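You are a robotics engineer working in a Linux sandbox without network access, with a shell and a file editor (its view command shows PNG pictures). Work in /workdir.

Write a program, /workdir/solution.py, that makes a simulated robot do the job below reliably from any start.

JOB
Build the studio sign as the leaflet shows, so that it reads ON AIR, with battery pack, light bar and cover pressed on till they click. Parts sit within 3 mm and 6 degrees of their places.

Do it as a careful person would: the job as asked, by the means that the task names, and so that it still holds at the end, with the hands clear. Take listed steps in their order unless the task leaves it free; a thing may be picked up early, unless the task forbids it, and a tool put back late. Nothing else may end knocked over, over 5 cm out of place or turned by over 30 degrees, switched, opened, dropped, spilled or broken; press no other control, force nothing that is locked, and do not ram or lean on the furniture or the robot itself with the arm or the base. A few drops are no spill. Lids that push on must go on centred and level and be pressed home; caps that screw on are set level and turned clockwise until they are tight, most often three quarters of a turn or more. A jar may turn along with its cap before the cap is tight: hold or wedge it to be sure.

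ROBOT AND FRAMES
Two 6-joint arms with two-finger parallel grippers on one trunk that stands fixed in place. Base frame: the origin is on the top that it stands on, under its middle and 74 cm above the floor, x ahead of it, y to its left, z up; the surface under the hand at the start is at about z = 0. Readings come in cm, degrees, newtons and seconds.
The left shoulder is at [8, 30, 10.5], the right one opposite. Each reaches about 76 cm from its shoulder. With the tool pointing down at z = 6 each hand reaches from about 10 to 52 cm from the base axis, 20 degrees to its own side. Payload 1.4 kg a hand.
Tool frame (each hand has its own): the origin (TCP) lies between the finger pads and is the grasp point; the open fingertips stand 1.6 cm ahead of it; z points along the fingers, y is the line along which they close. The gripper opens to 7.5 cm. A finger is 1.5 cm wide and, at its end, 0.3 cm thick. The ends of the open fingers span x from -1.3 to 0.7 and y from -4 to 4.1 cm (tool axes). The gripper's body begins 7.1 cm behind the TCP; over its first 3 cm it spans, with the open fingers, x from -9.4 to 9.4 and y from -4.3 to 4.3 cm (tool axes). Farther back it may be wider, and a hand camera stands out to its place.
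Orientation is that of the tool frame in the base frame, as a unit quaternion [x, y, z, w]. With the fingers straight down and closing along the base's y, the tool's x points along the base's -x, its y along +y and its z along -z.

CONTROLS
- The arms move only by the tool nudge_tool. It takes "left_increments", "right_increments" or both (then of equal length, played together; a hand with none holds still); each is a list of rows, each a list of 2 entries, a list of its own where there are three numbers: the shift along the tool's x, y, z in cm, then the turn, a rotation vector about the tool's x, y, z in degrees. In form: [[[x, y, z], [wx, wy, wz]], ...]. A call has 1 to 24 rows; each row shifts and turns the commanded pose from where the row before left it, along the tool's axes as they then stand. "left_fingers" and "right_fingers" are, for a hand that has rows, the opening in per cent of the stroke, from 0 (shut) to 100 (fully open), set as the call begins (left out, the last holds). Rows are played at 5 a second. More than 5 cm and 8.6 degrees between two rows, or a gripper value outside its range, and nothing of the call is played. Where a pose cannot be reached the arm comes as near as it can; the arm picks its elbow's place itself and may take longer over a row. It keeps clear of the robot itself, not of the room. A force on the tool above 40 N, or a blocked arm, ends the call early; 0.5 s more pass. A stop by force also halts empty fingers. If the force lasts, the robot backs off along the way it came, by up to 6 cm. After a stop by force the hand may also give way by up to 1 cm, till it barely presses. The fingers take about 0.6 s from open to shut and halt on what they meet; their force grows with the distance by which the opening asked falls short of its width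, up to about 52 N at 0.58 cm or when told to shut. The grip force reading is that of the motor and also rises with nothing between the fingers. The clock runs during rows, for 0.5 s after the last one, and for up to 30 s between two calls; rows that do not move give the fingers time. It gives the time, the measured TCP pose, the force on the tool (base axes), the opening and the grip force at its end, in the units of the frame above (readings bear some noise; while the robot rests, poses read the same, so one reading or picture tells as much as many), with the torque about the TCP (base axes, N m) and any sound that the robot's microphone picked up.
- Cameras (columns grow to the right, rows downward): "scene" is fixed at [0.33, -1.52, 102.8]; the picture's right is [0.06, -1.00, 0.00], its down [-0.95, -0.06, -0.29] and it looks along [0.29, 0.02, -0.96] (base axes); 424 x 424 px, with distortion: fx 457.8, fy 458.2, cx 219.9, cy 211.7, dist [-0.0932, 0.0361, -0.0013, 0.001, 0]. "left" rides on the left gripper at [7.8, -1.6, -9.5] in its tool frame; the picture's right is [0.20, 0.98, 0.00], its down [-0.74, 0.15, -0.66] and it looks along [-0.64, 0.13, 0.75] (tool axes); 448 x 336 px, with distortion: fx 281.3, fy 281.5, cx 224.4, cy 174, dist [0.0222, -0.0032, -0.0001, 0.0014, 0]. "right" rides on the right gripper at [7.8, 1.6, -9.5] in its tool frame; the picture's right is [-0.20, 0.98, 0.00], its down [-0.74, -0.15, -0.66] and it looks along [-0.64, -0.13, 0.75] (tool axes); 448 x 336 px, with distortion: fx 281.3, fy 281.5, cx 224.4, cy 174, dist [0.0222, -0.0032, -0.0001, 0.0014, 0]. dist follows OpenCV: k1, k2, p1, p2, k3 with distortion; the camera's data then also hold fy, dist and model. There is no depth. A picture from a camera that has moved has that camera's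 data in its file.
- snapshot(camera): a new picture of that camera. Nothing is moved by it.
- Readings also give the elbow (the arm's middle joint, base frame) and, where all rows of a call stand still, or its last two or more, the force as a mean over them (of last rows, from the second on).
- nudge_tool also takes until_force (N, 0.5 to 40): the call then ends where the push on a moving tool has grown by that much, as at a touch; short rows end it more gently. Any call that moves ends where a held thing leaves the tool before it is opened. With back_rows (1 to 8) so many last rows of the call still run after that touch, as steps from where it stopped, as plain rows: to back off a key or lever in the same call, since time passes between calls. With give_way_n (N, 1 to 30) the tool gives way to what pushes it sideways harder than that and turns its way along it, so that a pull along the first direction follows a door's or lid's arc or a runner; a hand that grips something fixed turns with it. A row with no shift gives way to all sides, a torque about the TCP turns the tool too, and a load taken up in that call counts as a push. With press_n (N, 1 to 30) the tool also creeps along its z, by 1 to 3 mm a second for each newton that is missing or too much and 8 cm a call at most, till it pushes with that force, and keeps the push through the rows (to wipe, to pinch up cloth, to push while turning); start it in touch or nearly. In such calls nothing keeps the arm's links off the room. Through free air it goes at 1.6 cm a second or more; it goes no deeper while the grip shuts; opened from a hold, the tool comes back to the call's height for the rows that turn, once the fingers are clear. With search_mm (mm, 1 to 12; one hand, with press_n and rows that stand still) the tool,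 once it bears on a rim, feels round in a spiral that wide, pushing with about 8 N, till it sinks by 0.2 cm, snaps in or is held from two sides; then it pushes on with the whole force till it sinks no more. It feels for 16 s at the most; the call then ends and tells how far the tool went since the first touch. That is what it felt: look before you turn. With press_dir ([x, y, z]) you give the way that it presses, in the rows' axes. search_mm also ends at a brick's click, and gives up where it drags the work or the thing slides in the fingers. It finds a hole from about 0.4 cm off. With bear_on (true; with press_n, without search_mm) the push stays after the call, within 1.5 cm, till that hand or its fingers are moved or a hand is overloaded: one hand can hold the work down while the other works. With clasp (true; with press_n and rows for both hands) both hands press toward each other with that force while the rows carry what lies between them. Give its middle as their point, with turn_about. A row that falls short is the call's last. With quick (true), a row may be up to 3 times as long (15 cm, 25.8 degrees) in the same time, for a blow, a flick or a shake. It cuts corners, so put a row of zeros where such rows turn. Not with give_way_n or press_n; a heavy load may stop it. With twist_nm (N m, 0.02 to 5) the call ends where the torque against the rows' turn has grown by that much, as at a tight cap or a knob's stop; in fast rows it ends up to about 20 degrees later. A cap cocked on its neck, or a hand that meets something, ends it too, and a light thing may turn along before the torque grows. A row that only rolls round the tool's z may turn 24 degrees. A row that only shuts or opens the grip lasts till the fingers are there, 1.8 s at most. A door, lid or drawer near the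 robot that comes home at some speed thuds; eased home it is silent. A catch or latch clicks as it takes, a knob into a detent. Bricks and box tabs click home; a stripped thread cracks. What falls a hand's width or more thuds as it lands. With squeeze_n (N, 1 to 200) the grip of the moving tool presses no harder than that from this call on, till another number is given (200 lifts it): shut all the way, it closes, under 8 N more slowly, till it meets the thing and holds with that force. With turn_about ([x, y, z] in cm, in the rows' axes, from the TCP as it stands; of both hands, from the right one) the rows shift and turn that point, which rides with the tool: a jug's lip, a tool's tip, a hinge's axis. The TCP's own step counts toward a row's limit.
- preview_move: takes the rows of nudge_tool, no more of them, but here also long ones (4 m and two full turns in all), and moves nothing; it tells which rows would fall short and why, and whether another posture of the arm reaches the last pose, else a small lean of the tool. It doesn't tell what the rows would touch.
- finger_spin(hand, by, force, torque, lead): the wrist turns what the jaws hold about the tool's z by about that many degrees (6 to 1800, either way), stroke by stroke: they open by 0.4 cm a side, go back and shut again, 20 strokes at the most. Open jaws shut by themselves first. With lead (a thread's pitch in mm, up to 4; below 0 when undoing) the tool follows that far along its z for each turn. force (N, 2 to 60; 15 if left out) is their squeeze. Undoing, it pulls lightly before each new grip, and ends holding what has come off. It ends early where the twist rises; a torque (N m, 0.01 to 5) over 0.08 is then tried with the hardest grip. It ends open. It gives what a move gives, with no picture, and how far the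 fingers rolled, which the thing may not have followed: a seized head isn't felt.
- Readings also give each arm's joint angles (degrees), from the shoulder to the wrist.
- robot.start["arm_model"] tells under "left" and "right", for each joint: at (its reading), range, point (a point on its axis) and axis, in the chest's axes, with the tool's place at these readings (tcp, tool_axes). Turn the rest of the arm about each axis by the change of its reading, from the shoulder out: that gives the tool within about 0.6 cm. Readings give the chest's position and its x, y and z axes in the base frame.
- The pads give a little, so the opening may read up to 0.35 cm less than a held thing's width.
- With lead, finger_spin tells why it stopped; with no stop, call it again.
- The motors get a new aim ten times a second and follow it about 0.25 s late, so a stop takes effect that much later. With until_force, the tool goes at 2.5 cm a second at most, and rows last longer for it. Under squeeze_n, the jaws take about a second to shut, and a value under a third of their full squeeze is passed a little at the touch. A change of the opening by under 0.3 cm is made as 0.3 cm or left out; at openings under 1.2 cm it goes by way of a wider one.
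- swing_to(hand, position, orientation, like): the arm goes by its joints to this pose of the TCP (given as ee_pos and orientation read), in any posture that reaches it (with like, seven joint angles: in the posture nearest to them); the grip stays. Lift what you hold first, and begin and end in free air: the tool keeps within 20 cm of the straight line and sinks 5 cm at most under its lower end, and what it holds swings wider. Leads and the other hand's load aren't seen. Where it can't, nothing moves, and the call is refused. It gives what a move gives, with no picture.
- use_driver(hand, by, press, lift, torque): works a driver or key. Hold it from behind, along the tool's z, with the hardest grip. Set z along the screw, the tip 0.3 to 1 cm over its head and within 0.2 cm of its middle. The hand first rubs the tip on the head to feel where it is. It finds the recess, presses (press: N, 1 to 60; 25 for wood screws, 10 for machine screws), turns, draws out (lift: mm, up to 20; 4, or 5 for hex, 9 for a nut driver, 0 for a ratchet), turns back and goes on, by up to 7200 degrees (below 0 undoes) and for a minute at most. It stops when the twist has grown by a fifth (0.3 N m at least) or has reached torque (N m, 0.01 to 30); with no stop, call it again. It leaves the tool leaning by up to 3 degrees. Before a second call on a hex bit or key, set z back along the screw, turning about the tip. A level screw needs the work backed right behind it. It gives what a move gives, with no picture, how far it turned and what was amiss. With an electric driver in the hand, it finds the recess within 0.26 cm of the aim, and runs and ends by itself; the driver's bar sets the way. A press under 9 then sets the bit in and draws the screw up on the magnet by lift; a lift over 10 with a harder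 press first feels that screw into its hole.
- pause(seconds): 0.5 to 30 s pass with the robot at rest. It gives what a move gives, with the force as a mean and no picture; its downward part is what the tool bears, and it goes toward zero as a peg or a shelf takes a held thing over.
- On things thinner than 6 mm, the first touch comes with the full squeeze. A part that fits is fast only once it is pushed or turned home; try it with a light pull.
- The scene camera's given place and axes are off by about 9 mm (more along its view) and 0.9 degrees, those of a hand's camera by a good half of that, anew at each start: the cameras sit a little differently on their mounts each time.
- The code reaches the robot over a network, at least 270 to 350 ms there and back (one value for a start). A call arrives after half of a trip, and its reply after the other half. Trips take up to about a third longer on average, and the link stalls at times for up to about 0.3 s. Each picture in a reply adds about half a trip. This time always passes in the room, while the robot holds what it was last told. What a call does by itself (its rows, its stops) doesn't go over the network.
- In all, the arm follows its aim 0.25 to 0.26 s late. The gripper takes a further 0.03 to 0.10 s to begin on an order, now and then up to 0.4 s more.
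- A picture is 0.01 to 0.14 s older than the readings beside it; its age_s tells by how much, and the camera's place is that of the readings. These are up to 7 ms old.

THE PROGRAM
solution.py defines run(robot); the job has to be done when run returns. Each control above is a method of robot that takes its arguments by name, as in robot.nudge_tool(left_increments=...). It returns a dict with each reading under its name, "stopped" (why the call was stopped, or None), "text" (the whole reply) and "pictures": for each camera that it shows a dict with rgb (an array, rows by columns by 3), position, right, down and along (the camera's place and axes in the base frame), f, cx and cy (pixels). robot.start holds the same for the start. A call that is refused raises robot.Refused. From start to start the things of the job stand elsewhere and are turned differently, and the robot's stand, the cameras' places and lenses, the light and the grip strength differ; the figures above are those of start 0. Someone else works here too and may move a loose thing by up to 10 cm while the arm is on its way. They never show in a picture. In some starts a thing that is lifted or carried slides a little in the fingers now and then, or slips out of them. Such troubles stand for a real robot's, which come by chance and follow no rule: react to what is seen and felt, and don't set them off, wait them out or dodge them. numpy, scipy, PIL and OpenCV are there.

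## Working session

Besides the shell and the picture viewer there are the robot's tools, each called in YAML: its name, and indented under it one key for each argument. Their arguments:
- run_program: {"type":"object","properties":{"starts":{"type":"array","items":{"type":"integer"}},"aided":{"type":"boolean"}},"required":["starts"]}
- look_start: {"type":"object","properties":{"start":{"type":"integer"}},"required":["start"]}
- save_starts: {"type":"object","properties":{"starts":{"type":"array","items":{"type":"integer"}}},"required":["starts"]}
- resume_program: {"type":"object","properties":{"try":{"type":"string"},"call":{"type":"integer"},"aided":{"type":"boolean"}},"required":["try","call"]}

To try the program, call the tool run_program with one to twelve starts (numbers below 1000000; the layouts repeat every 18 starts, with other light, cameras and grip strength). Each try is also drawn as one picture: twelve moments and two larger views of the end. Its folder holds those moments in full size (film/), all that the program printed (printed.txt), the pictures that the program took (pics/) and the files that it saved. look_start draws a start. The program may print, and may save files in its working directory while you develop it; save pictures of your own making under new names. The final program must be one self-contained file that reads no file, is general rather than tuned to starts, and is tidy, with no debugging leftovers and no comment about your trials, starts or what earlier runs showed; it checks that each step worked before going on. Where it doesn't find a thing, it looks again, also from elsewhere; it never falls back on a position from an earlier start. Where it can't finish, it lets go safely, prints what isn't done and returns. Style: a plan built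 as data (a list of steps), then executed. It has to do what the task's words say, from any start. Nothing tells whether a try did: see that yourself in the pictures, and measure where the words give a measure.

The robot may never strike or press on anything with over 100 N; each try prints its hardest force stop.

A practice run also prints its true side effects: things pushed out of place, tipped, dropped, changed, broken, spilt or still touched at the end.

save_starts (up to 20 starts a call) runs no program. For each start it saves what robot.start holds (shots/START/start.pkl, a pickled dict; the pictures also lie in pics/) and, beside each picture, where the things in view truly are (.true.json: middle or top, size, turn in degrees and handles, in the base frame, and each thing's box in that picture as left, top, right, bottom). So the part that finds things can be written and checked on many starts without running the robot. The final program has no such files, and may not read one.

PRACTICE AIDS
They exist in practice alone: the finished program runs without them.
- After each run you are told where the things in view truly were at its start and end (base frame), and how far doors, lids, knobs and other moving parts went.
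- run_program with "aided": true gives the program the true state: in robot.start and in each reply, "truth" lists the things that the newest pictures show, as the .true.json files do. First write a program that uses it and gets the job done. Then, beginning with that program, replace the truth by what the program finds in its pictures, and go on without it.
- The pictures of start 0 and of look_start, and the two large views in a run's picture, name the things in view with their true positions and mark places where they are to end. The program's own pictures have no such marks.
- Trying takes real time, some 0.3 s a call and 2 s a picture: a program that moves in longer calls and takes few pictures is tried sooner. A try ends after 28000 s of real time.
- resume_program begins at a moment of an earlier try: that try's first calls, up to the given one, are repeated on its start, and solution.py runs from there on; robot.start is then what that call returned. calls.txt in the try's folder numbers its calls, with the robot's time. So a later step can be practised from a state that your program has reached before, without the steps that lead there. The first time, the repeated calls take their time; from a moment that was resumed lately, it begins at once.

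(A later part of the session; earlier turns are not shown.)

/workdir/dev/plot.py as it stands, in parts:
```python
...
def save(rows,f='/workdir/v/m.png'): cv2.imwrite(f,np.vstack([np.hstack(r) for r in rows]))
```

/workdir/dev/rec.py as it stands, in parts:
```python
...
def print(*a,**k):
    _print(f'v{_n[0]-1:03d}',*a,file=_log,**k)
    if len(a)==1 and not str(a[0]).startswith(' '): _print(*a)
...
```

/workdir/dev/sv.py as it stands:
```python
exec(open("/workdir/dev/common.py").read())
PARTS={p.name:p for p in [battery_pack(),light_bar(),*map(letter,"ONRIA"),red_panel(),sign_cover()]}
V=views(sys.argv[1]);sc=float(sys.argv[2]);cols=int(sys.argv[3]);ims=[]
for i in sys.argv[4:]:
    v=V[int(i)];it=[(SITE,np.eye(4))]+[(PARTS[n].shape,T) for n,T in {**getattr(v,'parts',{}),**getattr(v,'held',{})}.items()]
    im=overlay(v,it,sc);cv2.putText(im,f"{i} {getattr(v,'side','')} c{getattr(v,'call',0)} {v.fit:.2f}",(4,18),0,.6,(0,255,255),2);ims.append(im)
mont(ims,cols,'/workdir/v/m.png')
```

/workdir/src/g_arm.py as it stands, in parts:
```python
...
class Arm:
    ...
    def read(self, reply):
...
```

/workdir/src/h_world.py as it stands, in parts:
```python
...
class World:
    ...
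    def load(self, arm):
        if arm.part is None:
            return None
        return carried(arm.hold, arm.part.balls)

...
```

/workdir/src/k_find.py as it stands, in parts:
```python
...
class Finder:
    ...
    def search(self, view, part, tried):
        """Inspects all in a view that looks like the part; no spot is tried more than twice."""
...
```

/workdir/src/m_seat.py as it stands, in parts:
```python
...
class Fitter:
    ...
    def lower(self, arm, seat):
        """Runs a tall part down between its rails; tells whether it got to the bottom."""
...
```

```bash
cd /workdir; grep -n "" runs/041_start300/log.txt | sed -n '/== fit light bar/,$p' | cut -c1-230 | head -40;  grep -n "" runs/041_start304/log.txt | sed -n '/== fit light bar/,/== fit letter O/p' | cut -c1-230 | head -70; ls runs/041_start300/cp* runs/041_start304/cp* | tr '\n' ' '; cat dev/cp.py
```

```text
56:v047 == fit light bar call 137 t 363.7 cpu 64
57:v048  pick left hand over 14.3 2.2 [0.5  0.87 0.  ] 363.7
58:v049    sight 0.95 | bar up[ 0.01 -1.    0.02] m14.2 e0.94 c0.98 s0.43 [ 0.22 -0.18 -0.3  -0.37  1.14  0.59] truth[-0.09  0.13  0.17] y98 t90
59:v050    sight 0.94 | bar up[ 0.01 -1.    0.01] m13.8 e0.98 c0.99 s0.38 [ 0.02 -0.05 -0.05 -0.07  0.28  0.02] truth[-0.11  0.18  0.23] y98 t90
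60:v050   closed 2.2 0.0 [-0.3  -1.23  0.13  0.93  1.95  1.15]
61:v050 fit light bar: the fingers missed the light bar
62:v050 == fit light bar call 150 t 388.1 cpu 66
63:v051   gone | bar up[ 0.01 -1.    0.01] m-6.6 e0.00 c-1.00 s0.46 truth[1.69 8.08 0.23] y98 t90
64:v052    inspect left 0.84 [ 9.41 -5.08  1.07] | bar up[ 0.08 -0.06 -0.99] m5.1 e0.65 c-0.04 s0.79 | bar up[ 0.02 -1.    0.04] m5.0 e0.56 c0.32 s0.81 f0.53
65:v055    inspect left 0.88 [11.33  2.93  1.3 ] | bar up[-0.   -1.    0.01] m21.5 e0.97 c0.78 s1.00 | bar up[ 0.01  0.2  -0.98] m17.6 e0.71 c0.90 s1.00 f0.74
66:v055   found light bar credit 1.00 truth[ 0.46 -0.14  0.53] y98 t90
67:v055 fit light bar: no way to take the light bar to its place
68:v055 == fit light bar call 160 t None cpu 70
69:v057    inspect left 0.87 [10.64  3.14  0.77] | bar up[ 0.   -1.    0.01] m20.8 e0.96 c0.70 s1.00 | bar up[ 0.01  0.16 -0.99] m15.3 e0.69 c0.90 s1.00 f0.76
70:v057   found light bar credit 1.00 truth[ 0.47 -0.14  0.49] y98 t90
71:v057 fit light bar: no way to take the light bar to its place
72:v057 == fit light bar call 163 t None cpu 73
73:v059    inspect left 0.87 [10.63  3.14  0.81] | bar up[-0.   -1.    0.01] m21.2 e0.96 c0.72 s1.00 | bar up[-0.01 -0.14 -0.99] m10.6 e0.69 c0.71 s1.00 f0.75
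74:v059   found light bar credit 1.00 truth[ 0.44 -0.29  0.51] y98 t90
75:v059 fit light bar: no way to take the light bar to its place
76:v059 == fit light bar call 166 t None cpu 75
77:v061    inspect left 0.88 [10.66  3.29  0.79] | bar up[-0.   -1.    0.01] m21.5 e0.96 c0.74 s1.00 | bar up[ 0.    0.17 -0.99] m17.8 e0.81 c0.89 s1.00 f0.75
78:v061   found light bar credit 1.00 truth[ 0.44 -0.3   0.52] y98 t90
79:v061 fit light bar: no way to take the light bar to its place
80:v061 == fit light bar call 169 t None cpu 78
81:v063    inspect left 0.87 [10.66  3.3   0.78] | bar up[-0.   -1.    0.01] m21.3 e0.96 c0.70 s1.00 | bar up[ 0.    0.17 -0.99] m16.5 e0.78 c0.86 s1.00 f0.75
82:v063   found light bar credit 1.00 truth[ 0.47 -0.21  0.5 ] y98 t90
83:v063 fit light bar: no way to take the light bar to its place
84:v063 == fit light bar call 172 t None cpu 80
85:v065    inspect left 0.88 [10.63  3.21  0.8 ] | bar up[-0.   -1.    0.01] m21.8 e0.96 c0.73 s1.00 | bar up[ 0.01  0.19 -0.98] m17.0 e0.81 c0.88 s1.00 f0.75
86:v065   found light bar credit 1.00 truth[ 0.46 -0.14  0.52] y98 t90
87:v065 fit light bar: no way to take the light bar to its place
88:v065 == fit light bar call 175 t None cpu 83
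89:v067    inspect left 0.88 [10.64  3.14  0.78] | bar up[-0.   -1.    0.01] m21.3 e0.96 c0.72 s1.00 | bar up[0. 1. 0.] m9.6 e0.39 c0.86 s1.00 f0.75
90:v067   found light bar credit 1.00 truth[ 0.44 -0.19  0.52] y98 t90
91:v067 fit light bar: no way to take the light bar to its place
92:v067 == fit light bar call 178 t None cpu 85
93:v069    inspect left 0.87 [10.66  3.19  0.78] | bar up[-0.   -1.    0.02] m21.0 e0.96 c0.71 s1.00 | bar up[ 0.01  0.17 -0.99] m14.7 e0.60 c0.95 s1.00 f0.76
94:v069   found light bar credit 1.00 truth[ 0.44 -0.25  0.51] y98 t90
95:v069 fit light bar: no way to take the light bar to its place
47:v020 == fit light bar call 72 t 191.6 cpu 45
48:v021 fit light bar: no way to take the light bar to its place
49:v021 == fit light bar call 73 t None cpu 46
50:v023    inspect right 0.92 [10.3   6.71  0.65] | bar up[ 0.01 -1.    0.01] m20.9 e0.96 c0.72 s1.00 | bar up[-0.   -0.17 -0.99] m13.4 e0.58 c0.85 s1.00 f0.76
51:v023   found light bar credit 1.00 truth[ 0.39 -0.1   0.56] y80 t90
52:v023 fit light bar: no way to take the light bar to its place
53:v023 == fit light bar call 77 t None cpu 48
54:v025    inspect right 0.92 [10.21  6.7   0.74] | bar up[ 0.01 -1.    0.01] m20.8 e0.96 c0.69 s1.00 | bar up[ 0.01 -0.09 -1.  ] m11.4 e0.67 c0.99 s1.00 f0.76
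55:v025   found light bar credit 1.00 truth[ 0.39 -0.1   0.56] y80 t90
56:v025 fit light bar: no way to take the light bar to its place
57:v025 == fit light bar call 80 t None cpu 51
58:v027    inspect right 0.92 [10.21  6.7   0.74] | bar up[ 0.01 -1.    0.01] m20.3 e0.97 c0.65 s1.00 | bar up[-0.   -0.13 -0.99] m11.6 e0.71 c0.75 s1.00 f0.77
59:v027   found light bar credit 1.00 truth[0.33 0.08 0.58] y80 t90
60:v027 fit light bar: no way to take the light bar to its place
61:v027 == fit light bar call 83 t None cpu 53
62:v029    inspect right 0.92 [10.27  6.52  0.72] | bar up[ 0.01 -1.    0.01] m20.4 e0.96 c0.67 s1.00 | bar up[ 0.   -0.15 -0.99] m12.5 e0.56 c0.82 s1.00 f0.77
63:v029   found light bar credit 1.00 truth[0.31 0.08 0.6 ] y80 t90
64:v029 fit light bar: no way to take the light bar to its place
65:v029 == fit light bar call 86 t None cpu 56
66:v031    inspect right 0.92 [10.29  6.52  0.7 ] | bar up[ 0.01 -1.    0.01] m21.8 e0.97 c0.72 s1.00 | bar up[ 0.02 -0.21 -0.98] m19.2 e0.83 c0.95 s1.00 f0.75
67:v031   found light bar credit 1.00 truth[ 0.33 -0.03  0.62] y80 t90
68:v031 fit light bar: no way to take the light bar to its place
69:v031 == fit light bar call 89 t None cpu 58
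70:v033    inspect right 0.92 [10.27  6.63  0.68] | bar up[ 0.01 -1.    0.01] m21.2 e0.97 c0.71 s1.00 | bar up[ 0.03 -0.16 -0.99] m12.7 e0.59 c0.88 s1.00 f0.77
71:v033   found light bar credit 1.00 truth[ 0.36 -0.05  0.57] y80 t90
72:v033 fit light bar: no way to take the light bar to its place
73:v033 == fit light bar call 92 t None cpu 61
74:v035    inspect right 0.92 [10.24  6.65  0.73] | bar up[ 0.01 -1.    0.01] m21.9 e0.97 c0.75 s1.00 | bar up[-0.   -0.01 -1.  ] m12.2 e0.67 c0.98 s1.00 f0.76
75:v035   found light bar credit 1.00 truth[ 0.4  -0.13  0.55] y80 t90
76:v035 fit light bar: no way to take the light bar to its place
77:v035 == fit light bar call 95 t None cpu 63
78:v037    inspect right 0.92 [10.2   6.73  0.75] | bar up[ 0.01 -1.    0.01] m21.4 e0.96 c0.73 s1.00 | bar up[ 0.01 -0.18 -0.98] m15.8 e0.66 c0.92 s1.00 f0.76
79:v037   found light bar credit 1.00 truth[ 0.39 -0.04  0.56] y80 t90
80:v037 fit light bar: no way to take the light bar to its place
81:v037 == fit light bar call 98 t None cpu 66
82:v039    inspect right 0.72 [10.21  6.64  0.74] | bar up[-0.  1. -0.] m11.9 e0.61 c0.95 s0.94 | bar up[ 0.02 -0.11 -0.99] m8.5 e0.58 c0.82 s0.95 f0.89
83:v039   found light bar credit 1.00 truth[-0.16  0.01 -0.02] y80 t90
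84:v039  pick left hand over 15.4 2.2 [-0.26 -0.97  0.  ] 156.4
85:v040    sight 0.68 | bar up[-0.    1.   -0.02] m12.3 e0.55 c0.80 s0.61 [-0.24  0.14  0.02  0.18  1.14  1.23] truth[ 0.08 -0.13 -0.04] y80 t90
86:v041    sight 0.65 | bar up[-0.    1.   -0.05] m12.5 e0.55 c0.86 s0.63 [ 0.01 -0.02 -0.02  0.22  1.31  0.13] truth[ 0.07 -0.11 -0.02] y80 t90
87:v041   closed 2.2 2.06 [ 0.11 -0.07 -0.05  0.42  0.16 -0.12]
88:v041  move left hand over 12.9 [-0.26 -0.97  0.  ] 269.0
89:v042   hold 0.73 fit 0.58 [-0.11  0.    0.41 -0.17  2.12  0.27] truth[0.07 0.37 0.17] y-22 t41
90:v042   glow 0
91:v043   hand-over 0.90 fit 0.80 [-0.22  0.67  0.13 -2.33 -0.62  1.15] truth[ 0.07 -0.29  0.01] y-22 t41
92:v044   hand-over 0.87 fit 0.88 [-0.11  0.05 -0.12 -0.71  0.23  0.06] truth[ 0.18 -0.34  0.14] y-22 t41
93:v044   closed 1.4 1.31 [ 0.02 -0.01  0.04 -0.05  0.46  0.89]
94:v044  move right seat 5.5 [-0.26  0.   -0.97] 299.5
95:v044   seat at call 129
96:v045   hold 0.89 fit 0.82 [-0.01 -0.04 -0.29  0.14 -0.12 -0.53] truth[ 0.01 -0.12  0.08] y-90 t0
97:v045   glow 1.0
98:v046   hold 0.91 fit 0.85 [ 0.02  0.   -0.03  0.06  0.    0.06] truth[ 0.02 -0.09  0.12] y-90 t5
99:v046   glow 1.0
100:v046      hover [-0.29  0.06  0.47 -0.24  0.02  1.86]
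101:v046      touch [-0.31 -0.02 -0.03 -0.25  0.05  1.46]
102:v046      rub 0 [-0.48 -0.02 -0.54 -0.41  0.07  1.13] w 0.40 F 2.1 [0. 0. 0. 0. 0. 0.]
103:v046      rub 0 [-0.48  0.13 -1.01 -0.35 -0.16  1.22] w 0.46 F 2.5 [0.07 0.06 0.   0.07 0.   0.  ]
104:v046      hover [ 0.02  0.02 -0.99  0.09 -0.02  0.65]
105:v046      touch [ 0.12  0.   -0.96  0.13 -0.02 -0.12]
106:v046      rub 1 [ 0.17  0.1  -1.01  0.18  0.02 -0.36] w 0.40 F 2.2 [0. 0. 0. 0. 0. 0.]
107:v046      rub 1 [ 0.23  0.05 -0.84  0.23  0.09 -0.59] w 0.55 F 2.2 [0.   0.   0.   0.   0.15 0.  ]
108:v046   entered True 335.2 truth[0.02 0.1  0.4 ] y-90 t1
109:v046    press 15 False [-6.85  0.14  2.34] [0.3, -1.8, 17.3]
110:v046    press 21 False [-6.86  0.13  2.29] [-1.6, -1.9, 24.1]
111:v046    press 26 False [-7.07 -0.07  1.9 ] [1.3, -0.8, 28.4]
112:v047   hold 0.86 fit 0.85 [ 0.03  0.02 -0.03 -0.37  0.01  0.03] truth[ 0.02 -0.04  0.11] y-90 t1
113:v047   glow 1.0
114:v047    height 0.41 apart 0.44 truth[0.02 0.1  0.4 ] y-90 t1
115:v048   confirm right 0.87 | bar up[ 0. -0.  1.] m18.1 e0.95 c1.00 s1.00 [ -0.01   0.02   0.1   -0.36  -0.17 179.85] apart 0.13 truth[0.02 0.   0.1 ] y-90 t0
116:v049   poke right [ 0.  0. -1.] truth[0.02 0.   0.1 ] y-90 t0
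runs/041_start300/cp_0096.pkl runs/041_start300/cp_0125.pkl runs/041_start300/cp_0137.pkl runs/041_start300/cp_0150.pkl runs/041_start300/cp_0160.pkl runs/041_start300/cp_0163.pkl runs/041_start300/cp_0166.pkl runs/041_start300/cp_0169.pkl runs/041_start300/cp_0172.pkl runs/041_start300/cp_0175.pkl runs/041_start300/cp_0178.pkl runs/041_start300/cp_0181.pkl runs/041_start300/cp_0184.pkl runs/041_start300/cp_0187.pkl runs/041_start304/cp_0050.pkl runs/041_start304/cp_0061.pkl runs/041_start304/cp_0072.pkl runs/041_start304/cp_0073.pkl runs/041_start304/cp_0077.pkl runs/041_start304/cp_0080.pkl runs/041_start304/cp_0083.pkl runs/041_start304/cp_0086.pkl runs/041_start304/cp_0089.pkl runs/041_start304/cp_0092.pkl runs/041_start304/cp_0095.pkl runs/041_start304/cp_0098.pkl runs/041_start304/cp_0129.pkl runs/041_start304/cp_0167.pkl runs/041_start304/cp_0193.pkl runs/041_start304/cp_0207.pkl runs/041_start304/cp_0232.pkl runs/041_start304/cp_0245.pkl runs/041_start304/cp_0274.pkl runs/041_start304/cp_0290.pkl runs/041_start304/cp_0300.pkl runs/041_start304/cp_0331.pkl runs/041_start304/cp_0343.pkl runs/041_start304/cp_0390.pkl runs/041_start304/cp_0399.pkl runs/041_start304/cp_0431.pkl runs/041_start304/cp_0439.pkl """load a checkpoint: job=load_cp(path)"""
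exec(open('/workdir/dev/common.py').read())
class R0:
    start=pickle.load(open('/workdir/shots/0/start.pkl','rb'))
def load_cp(path):
    d=pickle.load(open(path,'rb'));job=Job(R0());w=job.world
    w.calibration.__dict__.update(d['cal']);job.eyes.scene_pose=d['scene'];w.surroundings=list(NEIGHBOURS)+d['sur'][-1:];job.finder.blues=d['blues']
    for n,x in d['parts'].items(): p=w.parts[n];p.pose,p.last_pose,p.doubt,p.seated=x[:4]
    for s,x in d['arms'].items():
        a=w.arms[s];a.__dict__.update(x);a.part=w.parts.get(x['part'])
        if x['grasp']: a.grasp=Grasp.__new__(Grasp);a.grasp.__dict__.update(x['grasp'])
    return job,d
```

```bash
cd /workdir; python3 - <<'E'
import glob,re
for f in sorted(glob.glob('runs/03[1-9]*/log.txt')+glob.glob('runs/04*/log.txt')):
    L=open(f).read().split('\n');part=''
    for i,l in enumerate(L):
        if '== fit' in l: part=l.split('== fit ')[1].split(' call')[0]
        if 'narrow' in l:
            m=re.findall(r'[\d.]+',l[5:]);n,w=map(float,m)
            if w>max(.5,n+.15) or n<0.42: print(f.split('/')[1][:3]+'_'+f.split('start')[1][:3],part,l[:4],n,w,'ACC' if w>max(.5,n+.15) else '   ',L[i+1][12:150])
E
```

```text
031_108 letter I v060 0.0 0.0     0.00 fit 0.00 [-0.  0. -0.  0.  0.  0.] truth[ 0.27  0.35 -0.24] y-42 t67
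031_108 letter A v074 0.0 0.0     0.72 fit 0.00 [0. 0. 0. 0. 0. 0.] truth[-0.01  0.11 -0.13] y-42 t64
031_109 letter N v045 0.0 0.0     0.00 fit 0.00 [0. 0. 0. 0. 0. 0.] truth[-0.91 -0.04 -0.15] y-51 t70
031_117 letter N v062 0.52 0.72 ACC 0.78 fit 0.72 [ 1.08  0.03  0.61 -0.22 -2.89 -0.07] truth[ 0.02 -1.19  0.76] y-90 t0
031_118 letter A v069 0.0 0.0     0.71 fit 0.00 [0. 0. 0. 0. 0. 0.] truth[ 0.18  0.08 -0.13] y-38 t63
031_119 letter I v067 0.39 0.43     0.98 fit 0.39 [-0.46 -0.04  0.34  0.19 -5.86 -0.12] truth[ 0.06 -0.13 -0.14] y-160 t1
031_123 letter N v039 0.0 0.0     0.00 fit 0.00 [0. 0. 0. 0. 0. 0.] truth[ 0.22  0.08 -0.38] y-37 t64
041_213 letter N v054 0.0 0.0     0.00 fit 0.00 [-0.  0. -0.  0.  0.  0.] truth[-0.    0.11 -0.38] y-45 t66
041_302 letter I v073 0.41 0.57 ACC 0.79 0.72 fit 0.57 [ -2.02  -0.08   1.44   0.5  -17.22  -0.18] truth[-0.03  0.86  3.92] y90 t9
041_302 letter I v256 0.37 0.46     0.81 fit 0.37 [0. 0. 0. 0. 0. 0.] truth[ 0.22 -0.75  0.19] y5 t87
041_302 letter I v258 0.25 0.27     0.79 fit 0.25 [-0.  0. -0.  0.  0.  0.] truth[ 0.03 -0.44 -1.37] y-93 t128
041_302 letter I v259 0.34 0.36     0.78 fit 0.34 [-0.  0. -0.  0.  0.  0.] truth[ 0.02 -0.39 -1.32] y-92 t128
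041_302 letter I v260 0.29 0.26     0.80 fit 0.29 [-0.  0. -0.  0.  0.  0.] truth[ 0.04 -0.58 -1.21] y-91 t123
041_302 letter I v261 0.26 0.36     0.75 fit 0.26 [-0.  0. -0.  0.  0.  0.] truth[ 0.05 -0.57 -1.25] y-91 t123
041_302 letter I v262 0.37 0.31     0.78 fit 0.37 [-0.  0. -0.  0.  0.  0.] truth[ 0.09 -0.59 -1.28] y-90 t124
041_302 letter I v263 0.26 0.25     0.81 fit 0.26 [-0.  0. -0.  0.  0.  0.] truth[ 0.08 -0.64 -1.22] y-91 t121
041_302 letter I v264 0.36 0.37     0.77 fit 0.36 [-0.  0. -0.  0.  0.  0.] truth[ 0.   -0.7  -1.21] y-90 t123
041_302 letter I v265 0.35 0.34     0.81 fit 0.35 [-0.  0. -0.  0.  0.  0.] truth[ 0.06 -0.73 -1.16] y-90 t120
041_302 letter I v266 0.21 0.25     0.82 fit 0.21 [-0.  0. -0.  0.  0.  0.] truth[-0.44 -0.55 -1.11] y-140 t121
041_303 light bar v029 0.0 0.0     0.89 fit 0.00 [0. 0. 0. 0. 0. 0.] truth[-0.01  0.06 -0.1 ] y-89 t3
041_303 light bar v030 0.0 0.0     0.83 fit 0.00 [0. 0. 0. 0. 0. 0.] truth[ 0.08  0.23 -0.06] y-90 t0
041_305 light bar v046 0.44 0.8 ACC 0.76 fit 0.80 [ 0.05 -0.    0.37  0.03 -4.49  0.05] truth[-0.02 -0.07 -0.1 ] y90 t8
041_306 letter I v059 0.0 0.0     0.00 fit 0.00 [-0.  0. -0.  0.  0.  0.] truth[ 0.32  0.39 -0.22] y-39 t65
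041_306 letter A v072 0.0 0.0     0.66 fit 0.00 [0. 0. 0. 0. 0. 0.] truth[-0.1   0.29 -0.08] y-46 t65
041_306 letter A v076 0.0 0.0     0.00 fit 0.00 [0. 0. 0. 0. 0. 0.] truth[-0.09  0.28 -0.29] y-48 t67
041_307 letter N v039 0.0 0.0     0.68 fit 0.00 [0. 0. 0. 0. 0. 0.] truth[0.1  0.41 0.02] y-42 t63
```

```bash
cd /workdir; export OMP_NUM_THREADS=1 OPENBLAS_NUM_THREADS=1; python3 dev/sv.py 041_start303 1.4 1 29 && cp v/m.png v/a.png; python3 dev/sv.py 041_start306 1.4 1 72 && cp v/m.png v/b.png;  python3 dev/sv.py 041_start304 1.4 2 25 39 && cp v/m.png v/c.png; python3 -c "
from PIL import Image
a,b,c=[Image.open(f'v/{k}.png') for k in 'abc'];W=Image.new('RGB',(c.width,2*c.height));W.paste(a,(0,0));W.paste(b,(a.width,0));W.paste(c,(0,a.height));W.save('v/m.png')"; cat src/e_hand.py
```

```text
# ---------------------------------------------------------------- the gripper as its own camera sees it

STROKE = 7.5
FINGER = {"tip out": (0.53, 0.26, 1.67), "tip in": (0.48, 0.0, 1.62), "tip far": (-0.78, -0.03, 1.5),
          "knee": (0.54, 0.75, -1.09), "flank": (0.545, 1.62, -3.17), "shoulder": (0.54, 2.1, -4.29),
          "root in": (0.66, 0.35, -6.05), "root far": (-7.49, 0.37, -6.05),
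          "heel": (0.54, 2.5, -5.3), "root out": (0.66, 2.65, -6.2)}
FINGER_HULLS = (("tip out", "tip in", "tip far", "knee", "root in", "root far"),
                ("knee", "flank", "shoulder", "heel", "root out", "root in", "root far"))


def nominal_mount(side):
    s = SIDE[side]
    u, _, v = np.linalg.svd([[0.2029 * s, -0.7387, -0.6428], [0.9792, 0.153 * s, 0.1332 * s], [0, -0.6564, 0.7544]])
    return pose(u @ v, (7.79, -1.61 * s, -9.49))


def finger_point(name, sign, opening):
    x, y, z = FINGER[name]
    return np.array([x, sign * (y + opening / 2), z])


def finger_outline(mount, opening):
    """Points and tangents (tool frame) on the silhouette of both fingers."""
    points, tangents = [], []
    for sign in (-1, 1):
        lines = [("tip out", "knee", 7, 1), ("knee", "flank", 7, 1), ("flank", "shoulder", 7, 1),
                 ("tip out", "tip in", 2, 1)]
        beyond = sign * mount[1, 3] - opening / 2
        if beyond < -0.6:
            lines += [("tip in", "tip far", 3, 1), ("tip far", "root far", 14, 0.62)]
        if beyond > 0.5:
            lines += [("tip in", "root in", 12, 0.82)]
        for a, b, n, share in lines:
            a, b = finger_point(a, sign, opening), finger_point(b, sign, opening)
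            points += [a + (b - a) * share * (i + 1) / (n + 1) for i in range(n)]
            tangents += [unit(b - a)] * n
    return np.array(points), np.array(tangents)


def finger_hulls(opening):
    return [[finger_point(name, sign, opening) for name in names] for sign in (-1, 1) for names in FINGER_HULLS]


def gripper_mask(view, mount, opening):
    """The pixels that the camera's own gripper covers."""
    hulls = finger_hulls(opening)
    hulls += [lattice((front, -6), span, (-6.05, -8.5))
              for front, span in ((0.66, (opening / 2 - 3.6, opening / 2 + 2.6)), (-1.2, (-opening / 2 - 2.7, 4)))]
    return cover(view, [apply(view.T @ inv(mount), hull) for hull in hulls], 3)


def fit_mount(side, shots):
    """The camera's true pose in the tool frame, from (view, opening) pairs that show the fingers, and its merit."""
    mount = nominal_mount(side)
    for view, _ in shots:
        view.T = mount
    samples = [(view, *finger_outline(mount, opening)) for view, opening in shots]
    motion, _, fit = match_edges(lambda _: samples, mount[:3, 3], 0.5 ** 2 * np.eye(6))
    return inv(motion) @ mount, fit.mean()
```

View /workdir/v/m.png

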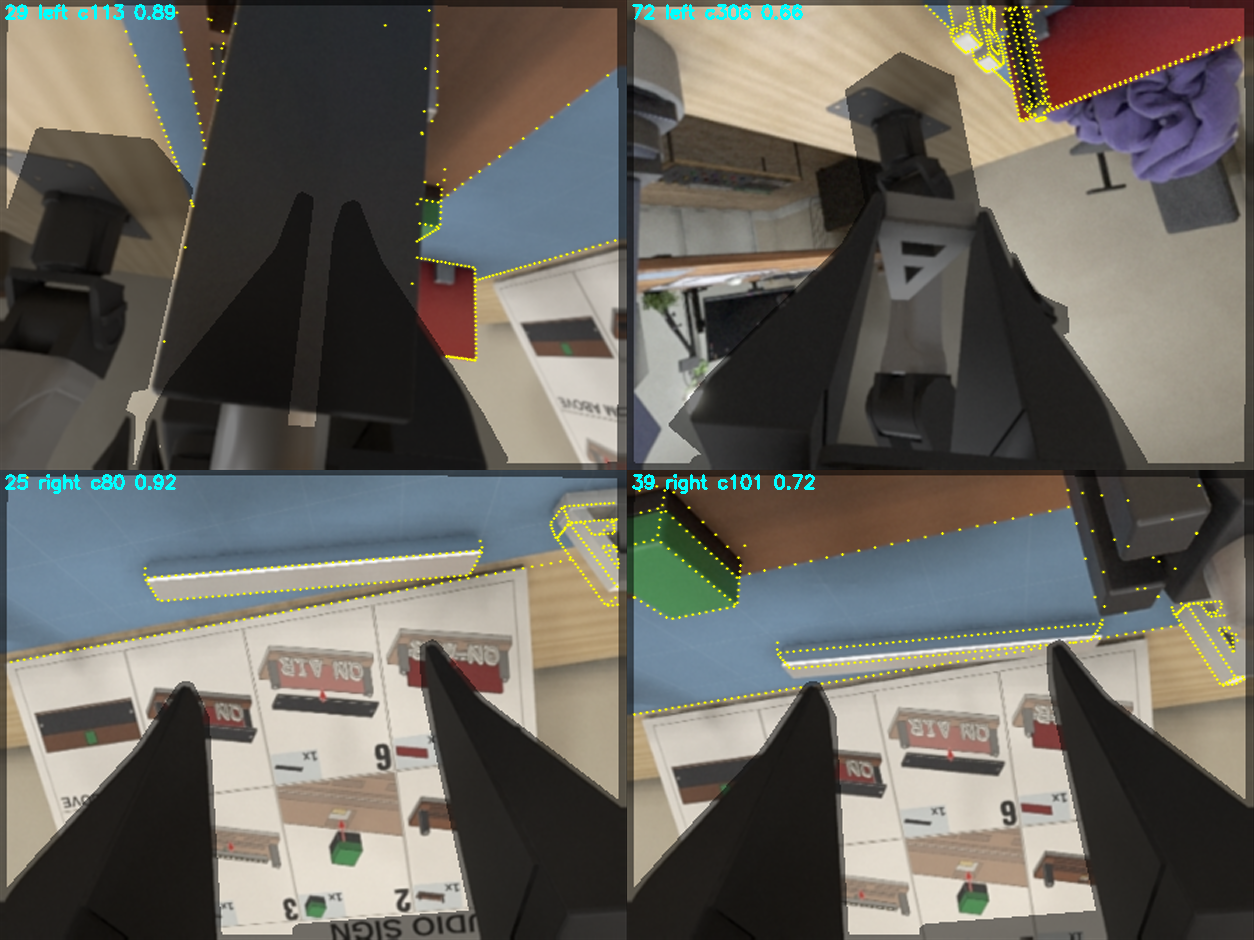

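```bash
cd /workdir; f(){ grep -n "" runs/041_start$1/log.txt | sed -n "/== fit $2/,/== fit $3/p" | grep -v "push [0-9]" | cut -c1-190 | head -${4:-40}; echo; }; f 302 "battery" "light" 30; f 305 battery light 42; f 305 "letter I" "letter A" 24;  f 304 "letter A" "red" 24
```

```text
35:v017 == fit battery pack call 54 t None cpu 53
36:v018  pick right seat 2.2 2.6 [ 0.   -0.26 -0.97] 159.3
37:v019    sight 0.70 | pack up[-0. -0.  1.] m17.5 e0.95 c0.98 s1.00 [ 0.08 -0.31 -0.12  0.09 -0.07  0.5 ] truth[-0.1   0.09  0.18] y146 t0
38:v019   closed 2.6 2.51 [-0.03 -0.02  0.02  0.38  0.14 -0.33]
39:v019  move right seat 1.1 [ 0.   -0.26 -0.97] 177.6
40:v019   seat at call 62
41:v020   hold 0.89 fit 0.88 [-0.13  0.01 -0.15 -0.09 -0.67  0.04] truth[ 0.07 -0.03  0.06] y90 t1
42:v021   hold 0.84 fit 0.83 [ 0.02  0.04 -0.03 -0.04 -0.01  0.16] truth[ 0.04 -0.07  0.02] y89 t0
43:v021      dip [-0. -0.] [-0.   -0.13  0.1  -0.   -0.14  0.08]
45:v021      dip [-0.    0.06] [-0.17  0.06 -0.18 -0.17  0.03 -0.17]
48:v021      dip [0.06 0.06] [ 0.3   0.04 -0.04  0.3   0.05 -0.06]
51:v021      dip [-0.    0.06] [-0.18  0.05 -0.2  -0.18  0.04 -0.19]
54:v021      dip [0.06 0.06] [ 0.03  0.11 -0.04  0.03  0.1  -0.04]
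57:v021      dip [ 0.06 -0.  ] [ 0.1   0.04  0.01  0.1   0.03 -0.  ]
60:v021      dip [ 0.06 -0.12] [ 0.08 -0.    0.    0.08 -0.   -0.  ]
62:v021      dip [-0.06 -0.18] [-0.07 -0.19  0.02 -0.07 -0.18  0.01]
64:v021   entered False 255.8 truth[-0.18 -0.1   1.  ] y90 t1
65:v023   hold 0.87 0.77 fit 0.85 [-0.07 -0.05  0.07  0.16 -0.46 -0.31] truth[ 0.04 -0.04  0.1 ] y90 t1
66:v025   hold 0.85 0.75 fit 0.76 [ 0.03  0.03 -0.03  0.02  0.1   0.08] truth[ 0.01 -0.06  0.01] y90 t1
67:v025      dip [-0. -0.] [ 0.17 -0.08 -0.18  0.17 -0.09 -0.21]
70:v025   entered True 278.4 truth[0.03 0.   0.5 ] y90 t1
71:v025     ! 107  ['heard: snap']
72:v025    press 15 True [-3.42  0.1   2.17] [1.6, 1.0, 15.0]
73:v025 == fit light bar call 110 t 285.1 cpu 58

41:v024 == fit battery pack call 77 t None cpu 73
42:v025  pick right seat 2.7 2.6 [ 0.    0.26 -0.97] 253.8
43:v026    sight 0.89 | pack up[ 0.01 -0.    1.  ] m-14.9 e0.18 c-1.00 s0.93 [ 0.03 -0.27  0.05 -0.15 -0.04  6.18] truth[-0.85  6.02  0.55] y-108 t0
44:v026 fit battery pack: the battery pack is not as it was
45:v026 == fit battery pack call 81 t None cpu 75
46:v028    inspect right 0.92 [11.21 10.75  1.4 ] | pack up[ 1.  0. -0.] m-11.6 e0.27 c-0.84 s1.00 | pack up[0. 1. 0.] m-11.8 e0.24 c-0.85 s1.00 f0.71
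47:v030    inspect right 0.82 [10.55 16.66  2.2 ] | pack up[-0. -0.  1.] m17.8 e0.84 c0.96 s1.00 | pack up[ 0.01 -0.02  1.  ] m11.5 e0.63 c0.62 s1.00 f0.64
48:v030   found battery pack credit 1.00 truth[ 0.01  0.15 -0.03] y-108 t0
49:v030  pick left seat 2.5 2.6 [ 0.    0.26 -0.97] 240.7
50:v031    sight 0.69 | pack up[-0. -0.  1.] m16.2 e0.83 c0.98 s1.00 [ 0.16  0.02 -0.16  0.01  0.06  0.22] truth[-0.15  0.12  0.13] y-108 t0
51:v032    sight 0.74 | pack up[-0.   -0.01  1.  ] m16.9 e0.84 c0.99 s1.00 [-0.02  0.01  0.02  0.06  0.17  1.2 ] truth[-0.13  0.12  0.11] y-108 t0
52:v032   closed 2.6 2.55 [-0.14 -0.09  0.04  0.26 -0.08 -0.3 ]
53:v032  move left seat 1.5 [ 0.    0.26 -0.97] 302.0
54:v032   seat at call 100
55:v033   hold 0.78 fit 0.85 [-0.11  0.01 -0.25 -0.06 -0.67  0.12] truth[0.04 0.07 0.03] y-91 t1
56:v034   hold 0.79 fit 0.84 [-0.02  0.01  0.03 -0.02  0.08 -0.01] truth[-0.04 -0.01  0.07] y-91 t1
57:v034      dip [-0. -0.] [-0.19 -0.01 -0.1  -0.19  0.01 -0.09]
60:v034      dip [ 0.06 -0.  ] [ 0.06  0.09 -0.27  0.06  0.09 -0.27]
63:v034      dip [ 0.06 -0.06] [ 0.15  0.13 -0.27  0.15  0.11 -0.27]
66:v034      dip [-0.   -0.12] [-0.07 -0.28 -0.12 -0.07 -0.26 -0.1 ]
69:v034      dip [ 0.06 -0.06] [ 0.22 -0.08  0.03  0.22 -0.1   0.03]
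71:v034      dip [-0.   -0.06] [-0.01 -0.13 -0.05 -0.01 -0.12 -0.04]
74:v034      dip [-0.06  0.06] [-0.17 -0.03 -0.07 -0.17 -0.03 -0.06]
77:v034      dip [-0.06  0.12] [ 0.07  0.22 -0.16  0.07  0.22 -0.17]
80:v034   entered False 388.7 truth[0.03 0.   0.6 ] y-90 t0
81:v036   hold 0.74 0.86 fit 0.80 [ 0.02 -0.01 -0.02  0.07  0.21  0.06] truth[-0.04  0.05  0.07] y-90 t1
82:v038   hold 0.79 0.86 fit 0.77 [ 0.01 -0.02 -0.   -0.02  0.24 -0.15] truth[-0.02  0.06  0.03] y-90 t1
83:v038      dip [-0. -0.] [-0.08  0.11 -0.15 -0.08  0.12 -0.15]
86:v038      dip [-0.   -0.06] [ 0.05 -0.1  -0.14  0.05 -0.1  -0.15]
89:v038      dip [0.06 0.06] [ 0.09  0.11 -0.22  0.09  0.11 -0.24]
92:v038   entered True 432.1 truth[0.03 0.   0.5 ] y-90 t1
93:v038     ! 155  ['heard: snap']
94:v038    press 15 True [-3.35  0.01  2.12] [0.6, -1.6, 14.6]
95:v038 == fit light bar call 158 t 438.9 cpu 83

182:v067 == fit letter I call 299 t None cpu 100
183:v068  pick left seat 3.9 1.15 [-0.5   0.   -0.87] 681.0
184:v069    sight 0.76 | I up[-0.  0.  1.] m12.4 e0.70 c1.00 s1.00 [-0.2  -0.3  -0.02  0.86 -0.05  0.49] truth[ 0.26  0.01 -0.34] y2 t0
185:v070    sight 0.76 | I up[-0.01 -0.    1.  ] m12.3 e0.67 c0.88 s1.00 [-0.55 -0.07  0.12  0.3  -0.13  0.91] truth[ 0.8   0.07 -0.46] y2 t0
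186:v071    sight 0.73 | I up[-0.01 -0.01  1.  ] m11.6 e0.61 c0.88 s1.00 [-0.19 -0.05  0.13  0.12 -0.16  0.64] truth[ 1.    0.12 -0.59] y2 t0
187:v071   closed 1.15 1.04 [-0.01  0.04  0.02 -0.24  0.04  0.15]
188:v071  move left seat 2.3 [-0.5   0.   -0.87] 761.2
189:v071   seat at call 311
190:v072   narrow 0.55 wide 0.55
191:v072   hold 0.77 fit 0.55 [-0.65 -0.02  0.5   0.23 -6.27  0.12] truth[ 0.11 -0.56 -0.42] y-91 t1
192:v073   narrow 0.52 wide 0.54
193:v073   hold 0.77 fit 0.52 [-0.    0.01  0.02 -0.14  0.07  0.  ] truth[ 0.05 -0.45 -0.49] y-90 t6
194:v073      dip [-0. -0.] [ 0.24 -0.01 -0.32  0.24  0.01 -0.33]
197:v073      dip [-0. -0.] [-0.1   0.1   0.55 -0.1   0.1   0.55]
199:v073      dip [-0.   -0.06] [-0.05  0.11  0.47 -0.05  0.14  0.48]
201:v073      dip [-0.   -0.06] [-0.09 -0.11  0.56 -0.09 -0.11  0.58]
203:v073      dip [ 0.06 -0.06] [ 0.22 -0.05 -0.29  0.22 -0.02 -0.31]
206:v073      dip [-0.   -0.06] [ 0.01 -0.18  0.48  0.01 -0.2   0.48]
208:v073      dip [-0. -0.] [ 0.18 -0.03 -0.24  0.18 -0.01 -0.26]
211:v073      dip [-0.06 -0.  ] [-0.23 -0.01  0.58 -0.23 -0.01  0.6 ]
213:v073   entered False 847.3 truth[ 0.02 -0.7   1.12] y-90 t6
214:v074   narrow 0.52 wide 0.52
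215:v074   hold 0.73 fit 0.52 [-0.06  0.03  0.23 -0.14  1.17 -0.09] truth[ 0.07 -0.26 -0.31] y-90 t6
216:v075   hold 0.80 fit 0.57 [ 0.02 -0.02 -0.    0.19  0.36  0.15] truth[ 0.08 -0.28 -0.26] y-91 t6

209:v085 == fit letter A call 331 t None cpu 93
210:v086  pick left seat 5.8 1.15 [ 0.26  0.   -0.97] 734.0
211:v087    sight 0.70 | A up[0.   0.02 1.  ] m11.0 e0.72 c0.99 s1.00 [-0.   -0.06 -0.07  0.06 -1.37  5.81] truth[-0.1   0.11  0.  ] y81 t0
212:v088    sight 0.72 | A up[0.01 0.06 1.  ] m10.4 e0.79 c0.93 s1.00 [ 0.16 -0.26 -0.21 -0.18 -1.85  6.52] truth[-0.26  0.37  0.21] y81 t0
213:v088   closed 1.15 1.04 [ 0.02 -0.17 -0.06  0.36  0.23  0.34]
214:v088  move left seat 2.1 [ 0.26  0.   -0.97] 755.4
215:v088   seat at call 343
216:v089   hold 0.76 fit 0.60 [ 0.28  0.03 -0.57  0.13 -2.09  0.39] truth[ 0.01 -0.12 -0.16] y88 t3
217:v090   hold 0.82 fit 0.61 [-0.   -0.01 -0.04  0.08 -0.58 -0.06] truth[-0.02 -0.23 -0.19] y89 t1
218:v090      dip [-0. -0.] [-0.16 -0.13  0.19 -0.16 -0.13  0.2 ]
220:v090      dip [ 0.06 -0.  ] [-0.02  0.03  0.15 -0.02  0.03  0.16]
222:v090      dip [ 0.06 -0.  ] [ 0.12 -0.08  0.15  0.12 -0.07  0.16]
224:v090      dip [-0.    0.12] [ 0.03 -0.04  0.09  0.03 -0.05  0.11]
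226:v090      dip [-0.    0.18] [-0.06  0.08  0.15 -0.06  0.09  0.17]
228:v090      dip [0.12 0.12] [0.13 0.21 0.14 0.13 0.22 0.16]
230:v090      dip [-0.   -0.18] [-0.07 -0.17  0.06 -0.07 -0.17  0.09]
232:v090      dip [-0.18  0.12] [-0.03 -0.03  0.09 -0.03 -0.01  0.1 ]
234:v090   entered False 823.2 truth[ 0.02 -0.3   1.01] y90 t0
235:v092   hold 0.78 0.70 fit 0.69 [-0.2   0.02  0.17 -0.21 -2.82 -0.04] truth[ 0.04 -0.14 -0.08] y90 t0
236:v094   hold 0.81 0.69 fit 0.66 [-0.01  0.01  0.02 -0.11  0.17 -0.09] truth[ 0.01 -0.13 -0.03] y90 t3
237:v094      dip [-0. -0.] [-0.01 -0.04 -0.66 -0.01 -0.04 -0.64]
238:v094   entered True 837.3 truth[ 0.02 -0.2   0.42] y90 t2
240:v096   hold 0.79 0.69 fit 0.57 [ 0.15 -0.01  0.34  0.07  0.09  0.01] truth[ 0.05 -0.13  0.34] y90 t2
241:v096    height -0.22 apart 0.24 truth[ 0.02 -0.1   0.12] y90 t2
```

```bash
cd /workdir; cat > /tmp/t2.py <<'E'
import glob,re,pickle,numpy as np
np.set_printoptions(precision=2,suppress=True,linewidth=200)
rows=[]
for f in sorted(glob.glob('runs/04*/log.txt')):
    L=open(f).read().split('\n')
    for i,l in enumerate(L):
        m=re.search(r'truth\[([^\]]*)\]',l)
        if m and ('sight' in l or 'found' in l):
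            e=np.array(m.group(1).split(),float)
            if np.linalg.norm(e)>1.6: continue
            d=pickle.load(open(f[:-7]+l[:4]+'.pkl','rb'));name=[k for k in ('pack','bar',' O',' N',' R',' I',' A','panel','cover') if k+' ' in l][0]
            full={'pack':'battery pack','bar':'light bar','panel':'red panel','cover':'sign cover'}.get(name,name.strip().lower()+'-shaped letter')
            c=np.array(d['truth'][full]['centre'])-np.array(d['truth']['blue work board']['centre'])*(1,1,0)
            ray=d['T'][:3,3]-c;ray/=max(ray[2],.5*np.linalg.norm(ray))
            rise=np.sign(e[2])*max(0,abs(e[2])-.15)
            rows.append((l.split()[1],name,d['fit'],e,e-rise*ray,f.split('/')[1]+l[:4]))
for kind in('found','sight'):
  for name in ('pack','bar',' O',' N',' R',' I',' A','panel','cover'):
    R=[r for r in rows if r[:2]==(kind,name)];big=[r for r in R if abs(r[3][2])>.22]
    print(kind,name,len(R),'dz mean %.2f sd %.2f'%(np.mean([r[3][2] for r in R]),np.std([r[3][2] for r in R])),'big',len(big),'xy before',np.array([np.linalg.norm(r[3][:2]) for r in big])[:9],'after',np.array([np.linalg.norm(r[4][:2]) for r in big])[:9])
E
python3 /tmp/t2.py
```

```text
found pack 26 dz mean 0.11 sd 0.12 big 3 xy before [0.83 0.34 0.8 ] after [0.77 0.34 1.08]
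found bar 44 dz mean 0.21 sd 0.31 big 21 xy before [0.03 0.48 0.49 0.53 0.53 0.51 0.48 0.48 0.51] after [0.22 0.91 0.91 0.93 0.94 0.93 0.93 0.91 0.93]
found  O 22 dz mean -0.03 sd 0.07 big 1 xy before [0.21] after [0.08]
found  N 24 dz mean -0.07 sd 0.07 big 1 xy before [0.09] after [0.19]
found  R 25 dz mean -0.01 sd 0.08 big 1 xy before [0.26] after [0.18]
found  I 24 dz mean -0.03 sd 0.23 big 2 xy before [0.68 0.3 ] after [1.86 0.11]
found  A 23 dz mean -0.03 sd 0.06 big 0 xy before [] after []
found panel 24 dz mean -0.03 sd 0.08 big 1 xy before [0.39] after [0.53]
found cover 22 dz mean -0.03 sd 0.04 big 0 xy before [] after []
sight pack 40 dz mean 0.13 sd 0.09 big 4 xy before [0.28 0.31 0.47 0.16] after [0.2  0.23 0.63 0.09]
sight bar 45 dz mean 0.08 sd 0.19 big 14 xy before [1.26 0.13 0.25 0.41 0.66 0.35 0.42 0.35 0.63] after [1.47 0.24 0.14 0.26 0.39 0.29 0.32 0.14 0.37]
sight  O 34 dz mean -0.06 sd 0.05 big 0 xy before [] after []
sight  N 41 dz mean -0.10 sd 0.11 big 6 xy before [0.27 0.33 0.2  0.25 0.07 0.21] after [0.45 0.53 0.09 0.14 0.09 0.11]
sight  R 59 dz mean -0.09 sd 0.10 big 6 xy before [0.57 0.13 0.1  0.19 0.21 0.15] after [0.6  0.17 0.14 0.12 0.16 0.12]
sight  I 43 dz mean -0.07 sd 0.34 big 11 xy before [0.31 0.43 0.25 0.31 0.14 0.87 0.98 0.42 0.26] after [0.1  0.11 0.19 0.07 0.46 1.1  0.96 1.24 0.01]
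sight  A 38 dz mean -0.07 sd 0.11 big 2 xy before [0.17 0.23] after [0.18 0.08]
sight panel 28 dz mean -0.00 sd 0.09 big 2 xy before [0.25 0.19] after [0.2  0.09]
sight cover 34 dz mean 0.07 sd 0.11 big 4 xy before [0.43 0.43 0.43 0.41] after [0.5  0.54 0.59 0.57]
```

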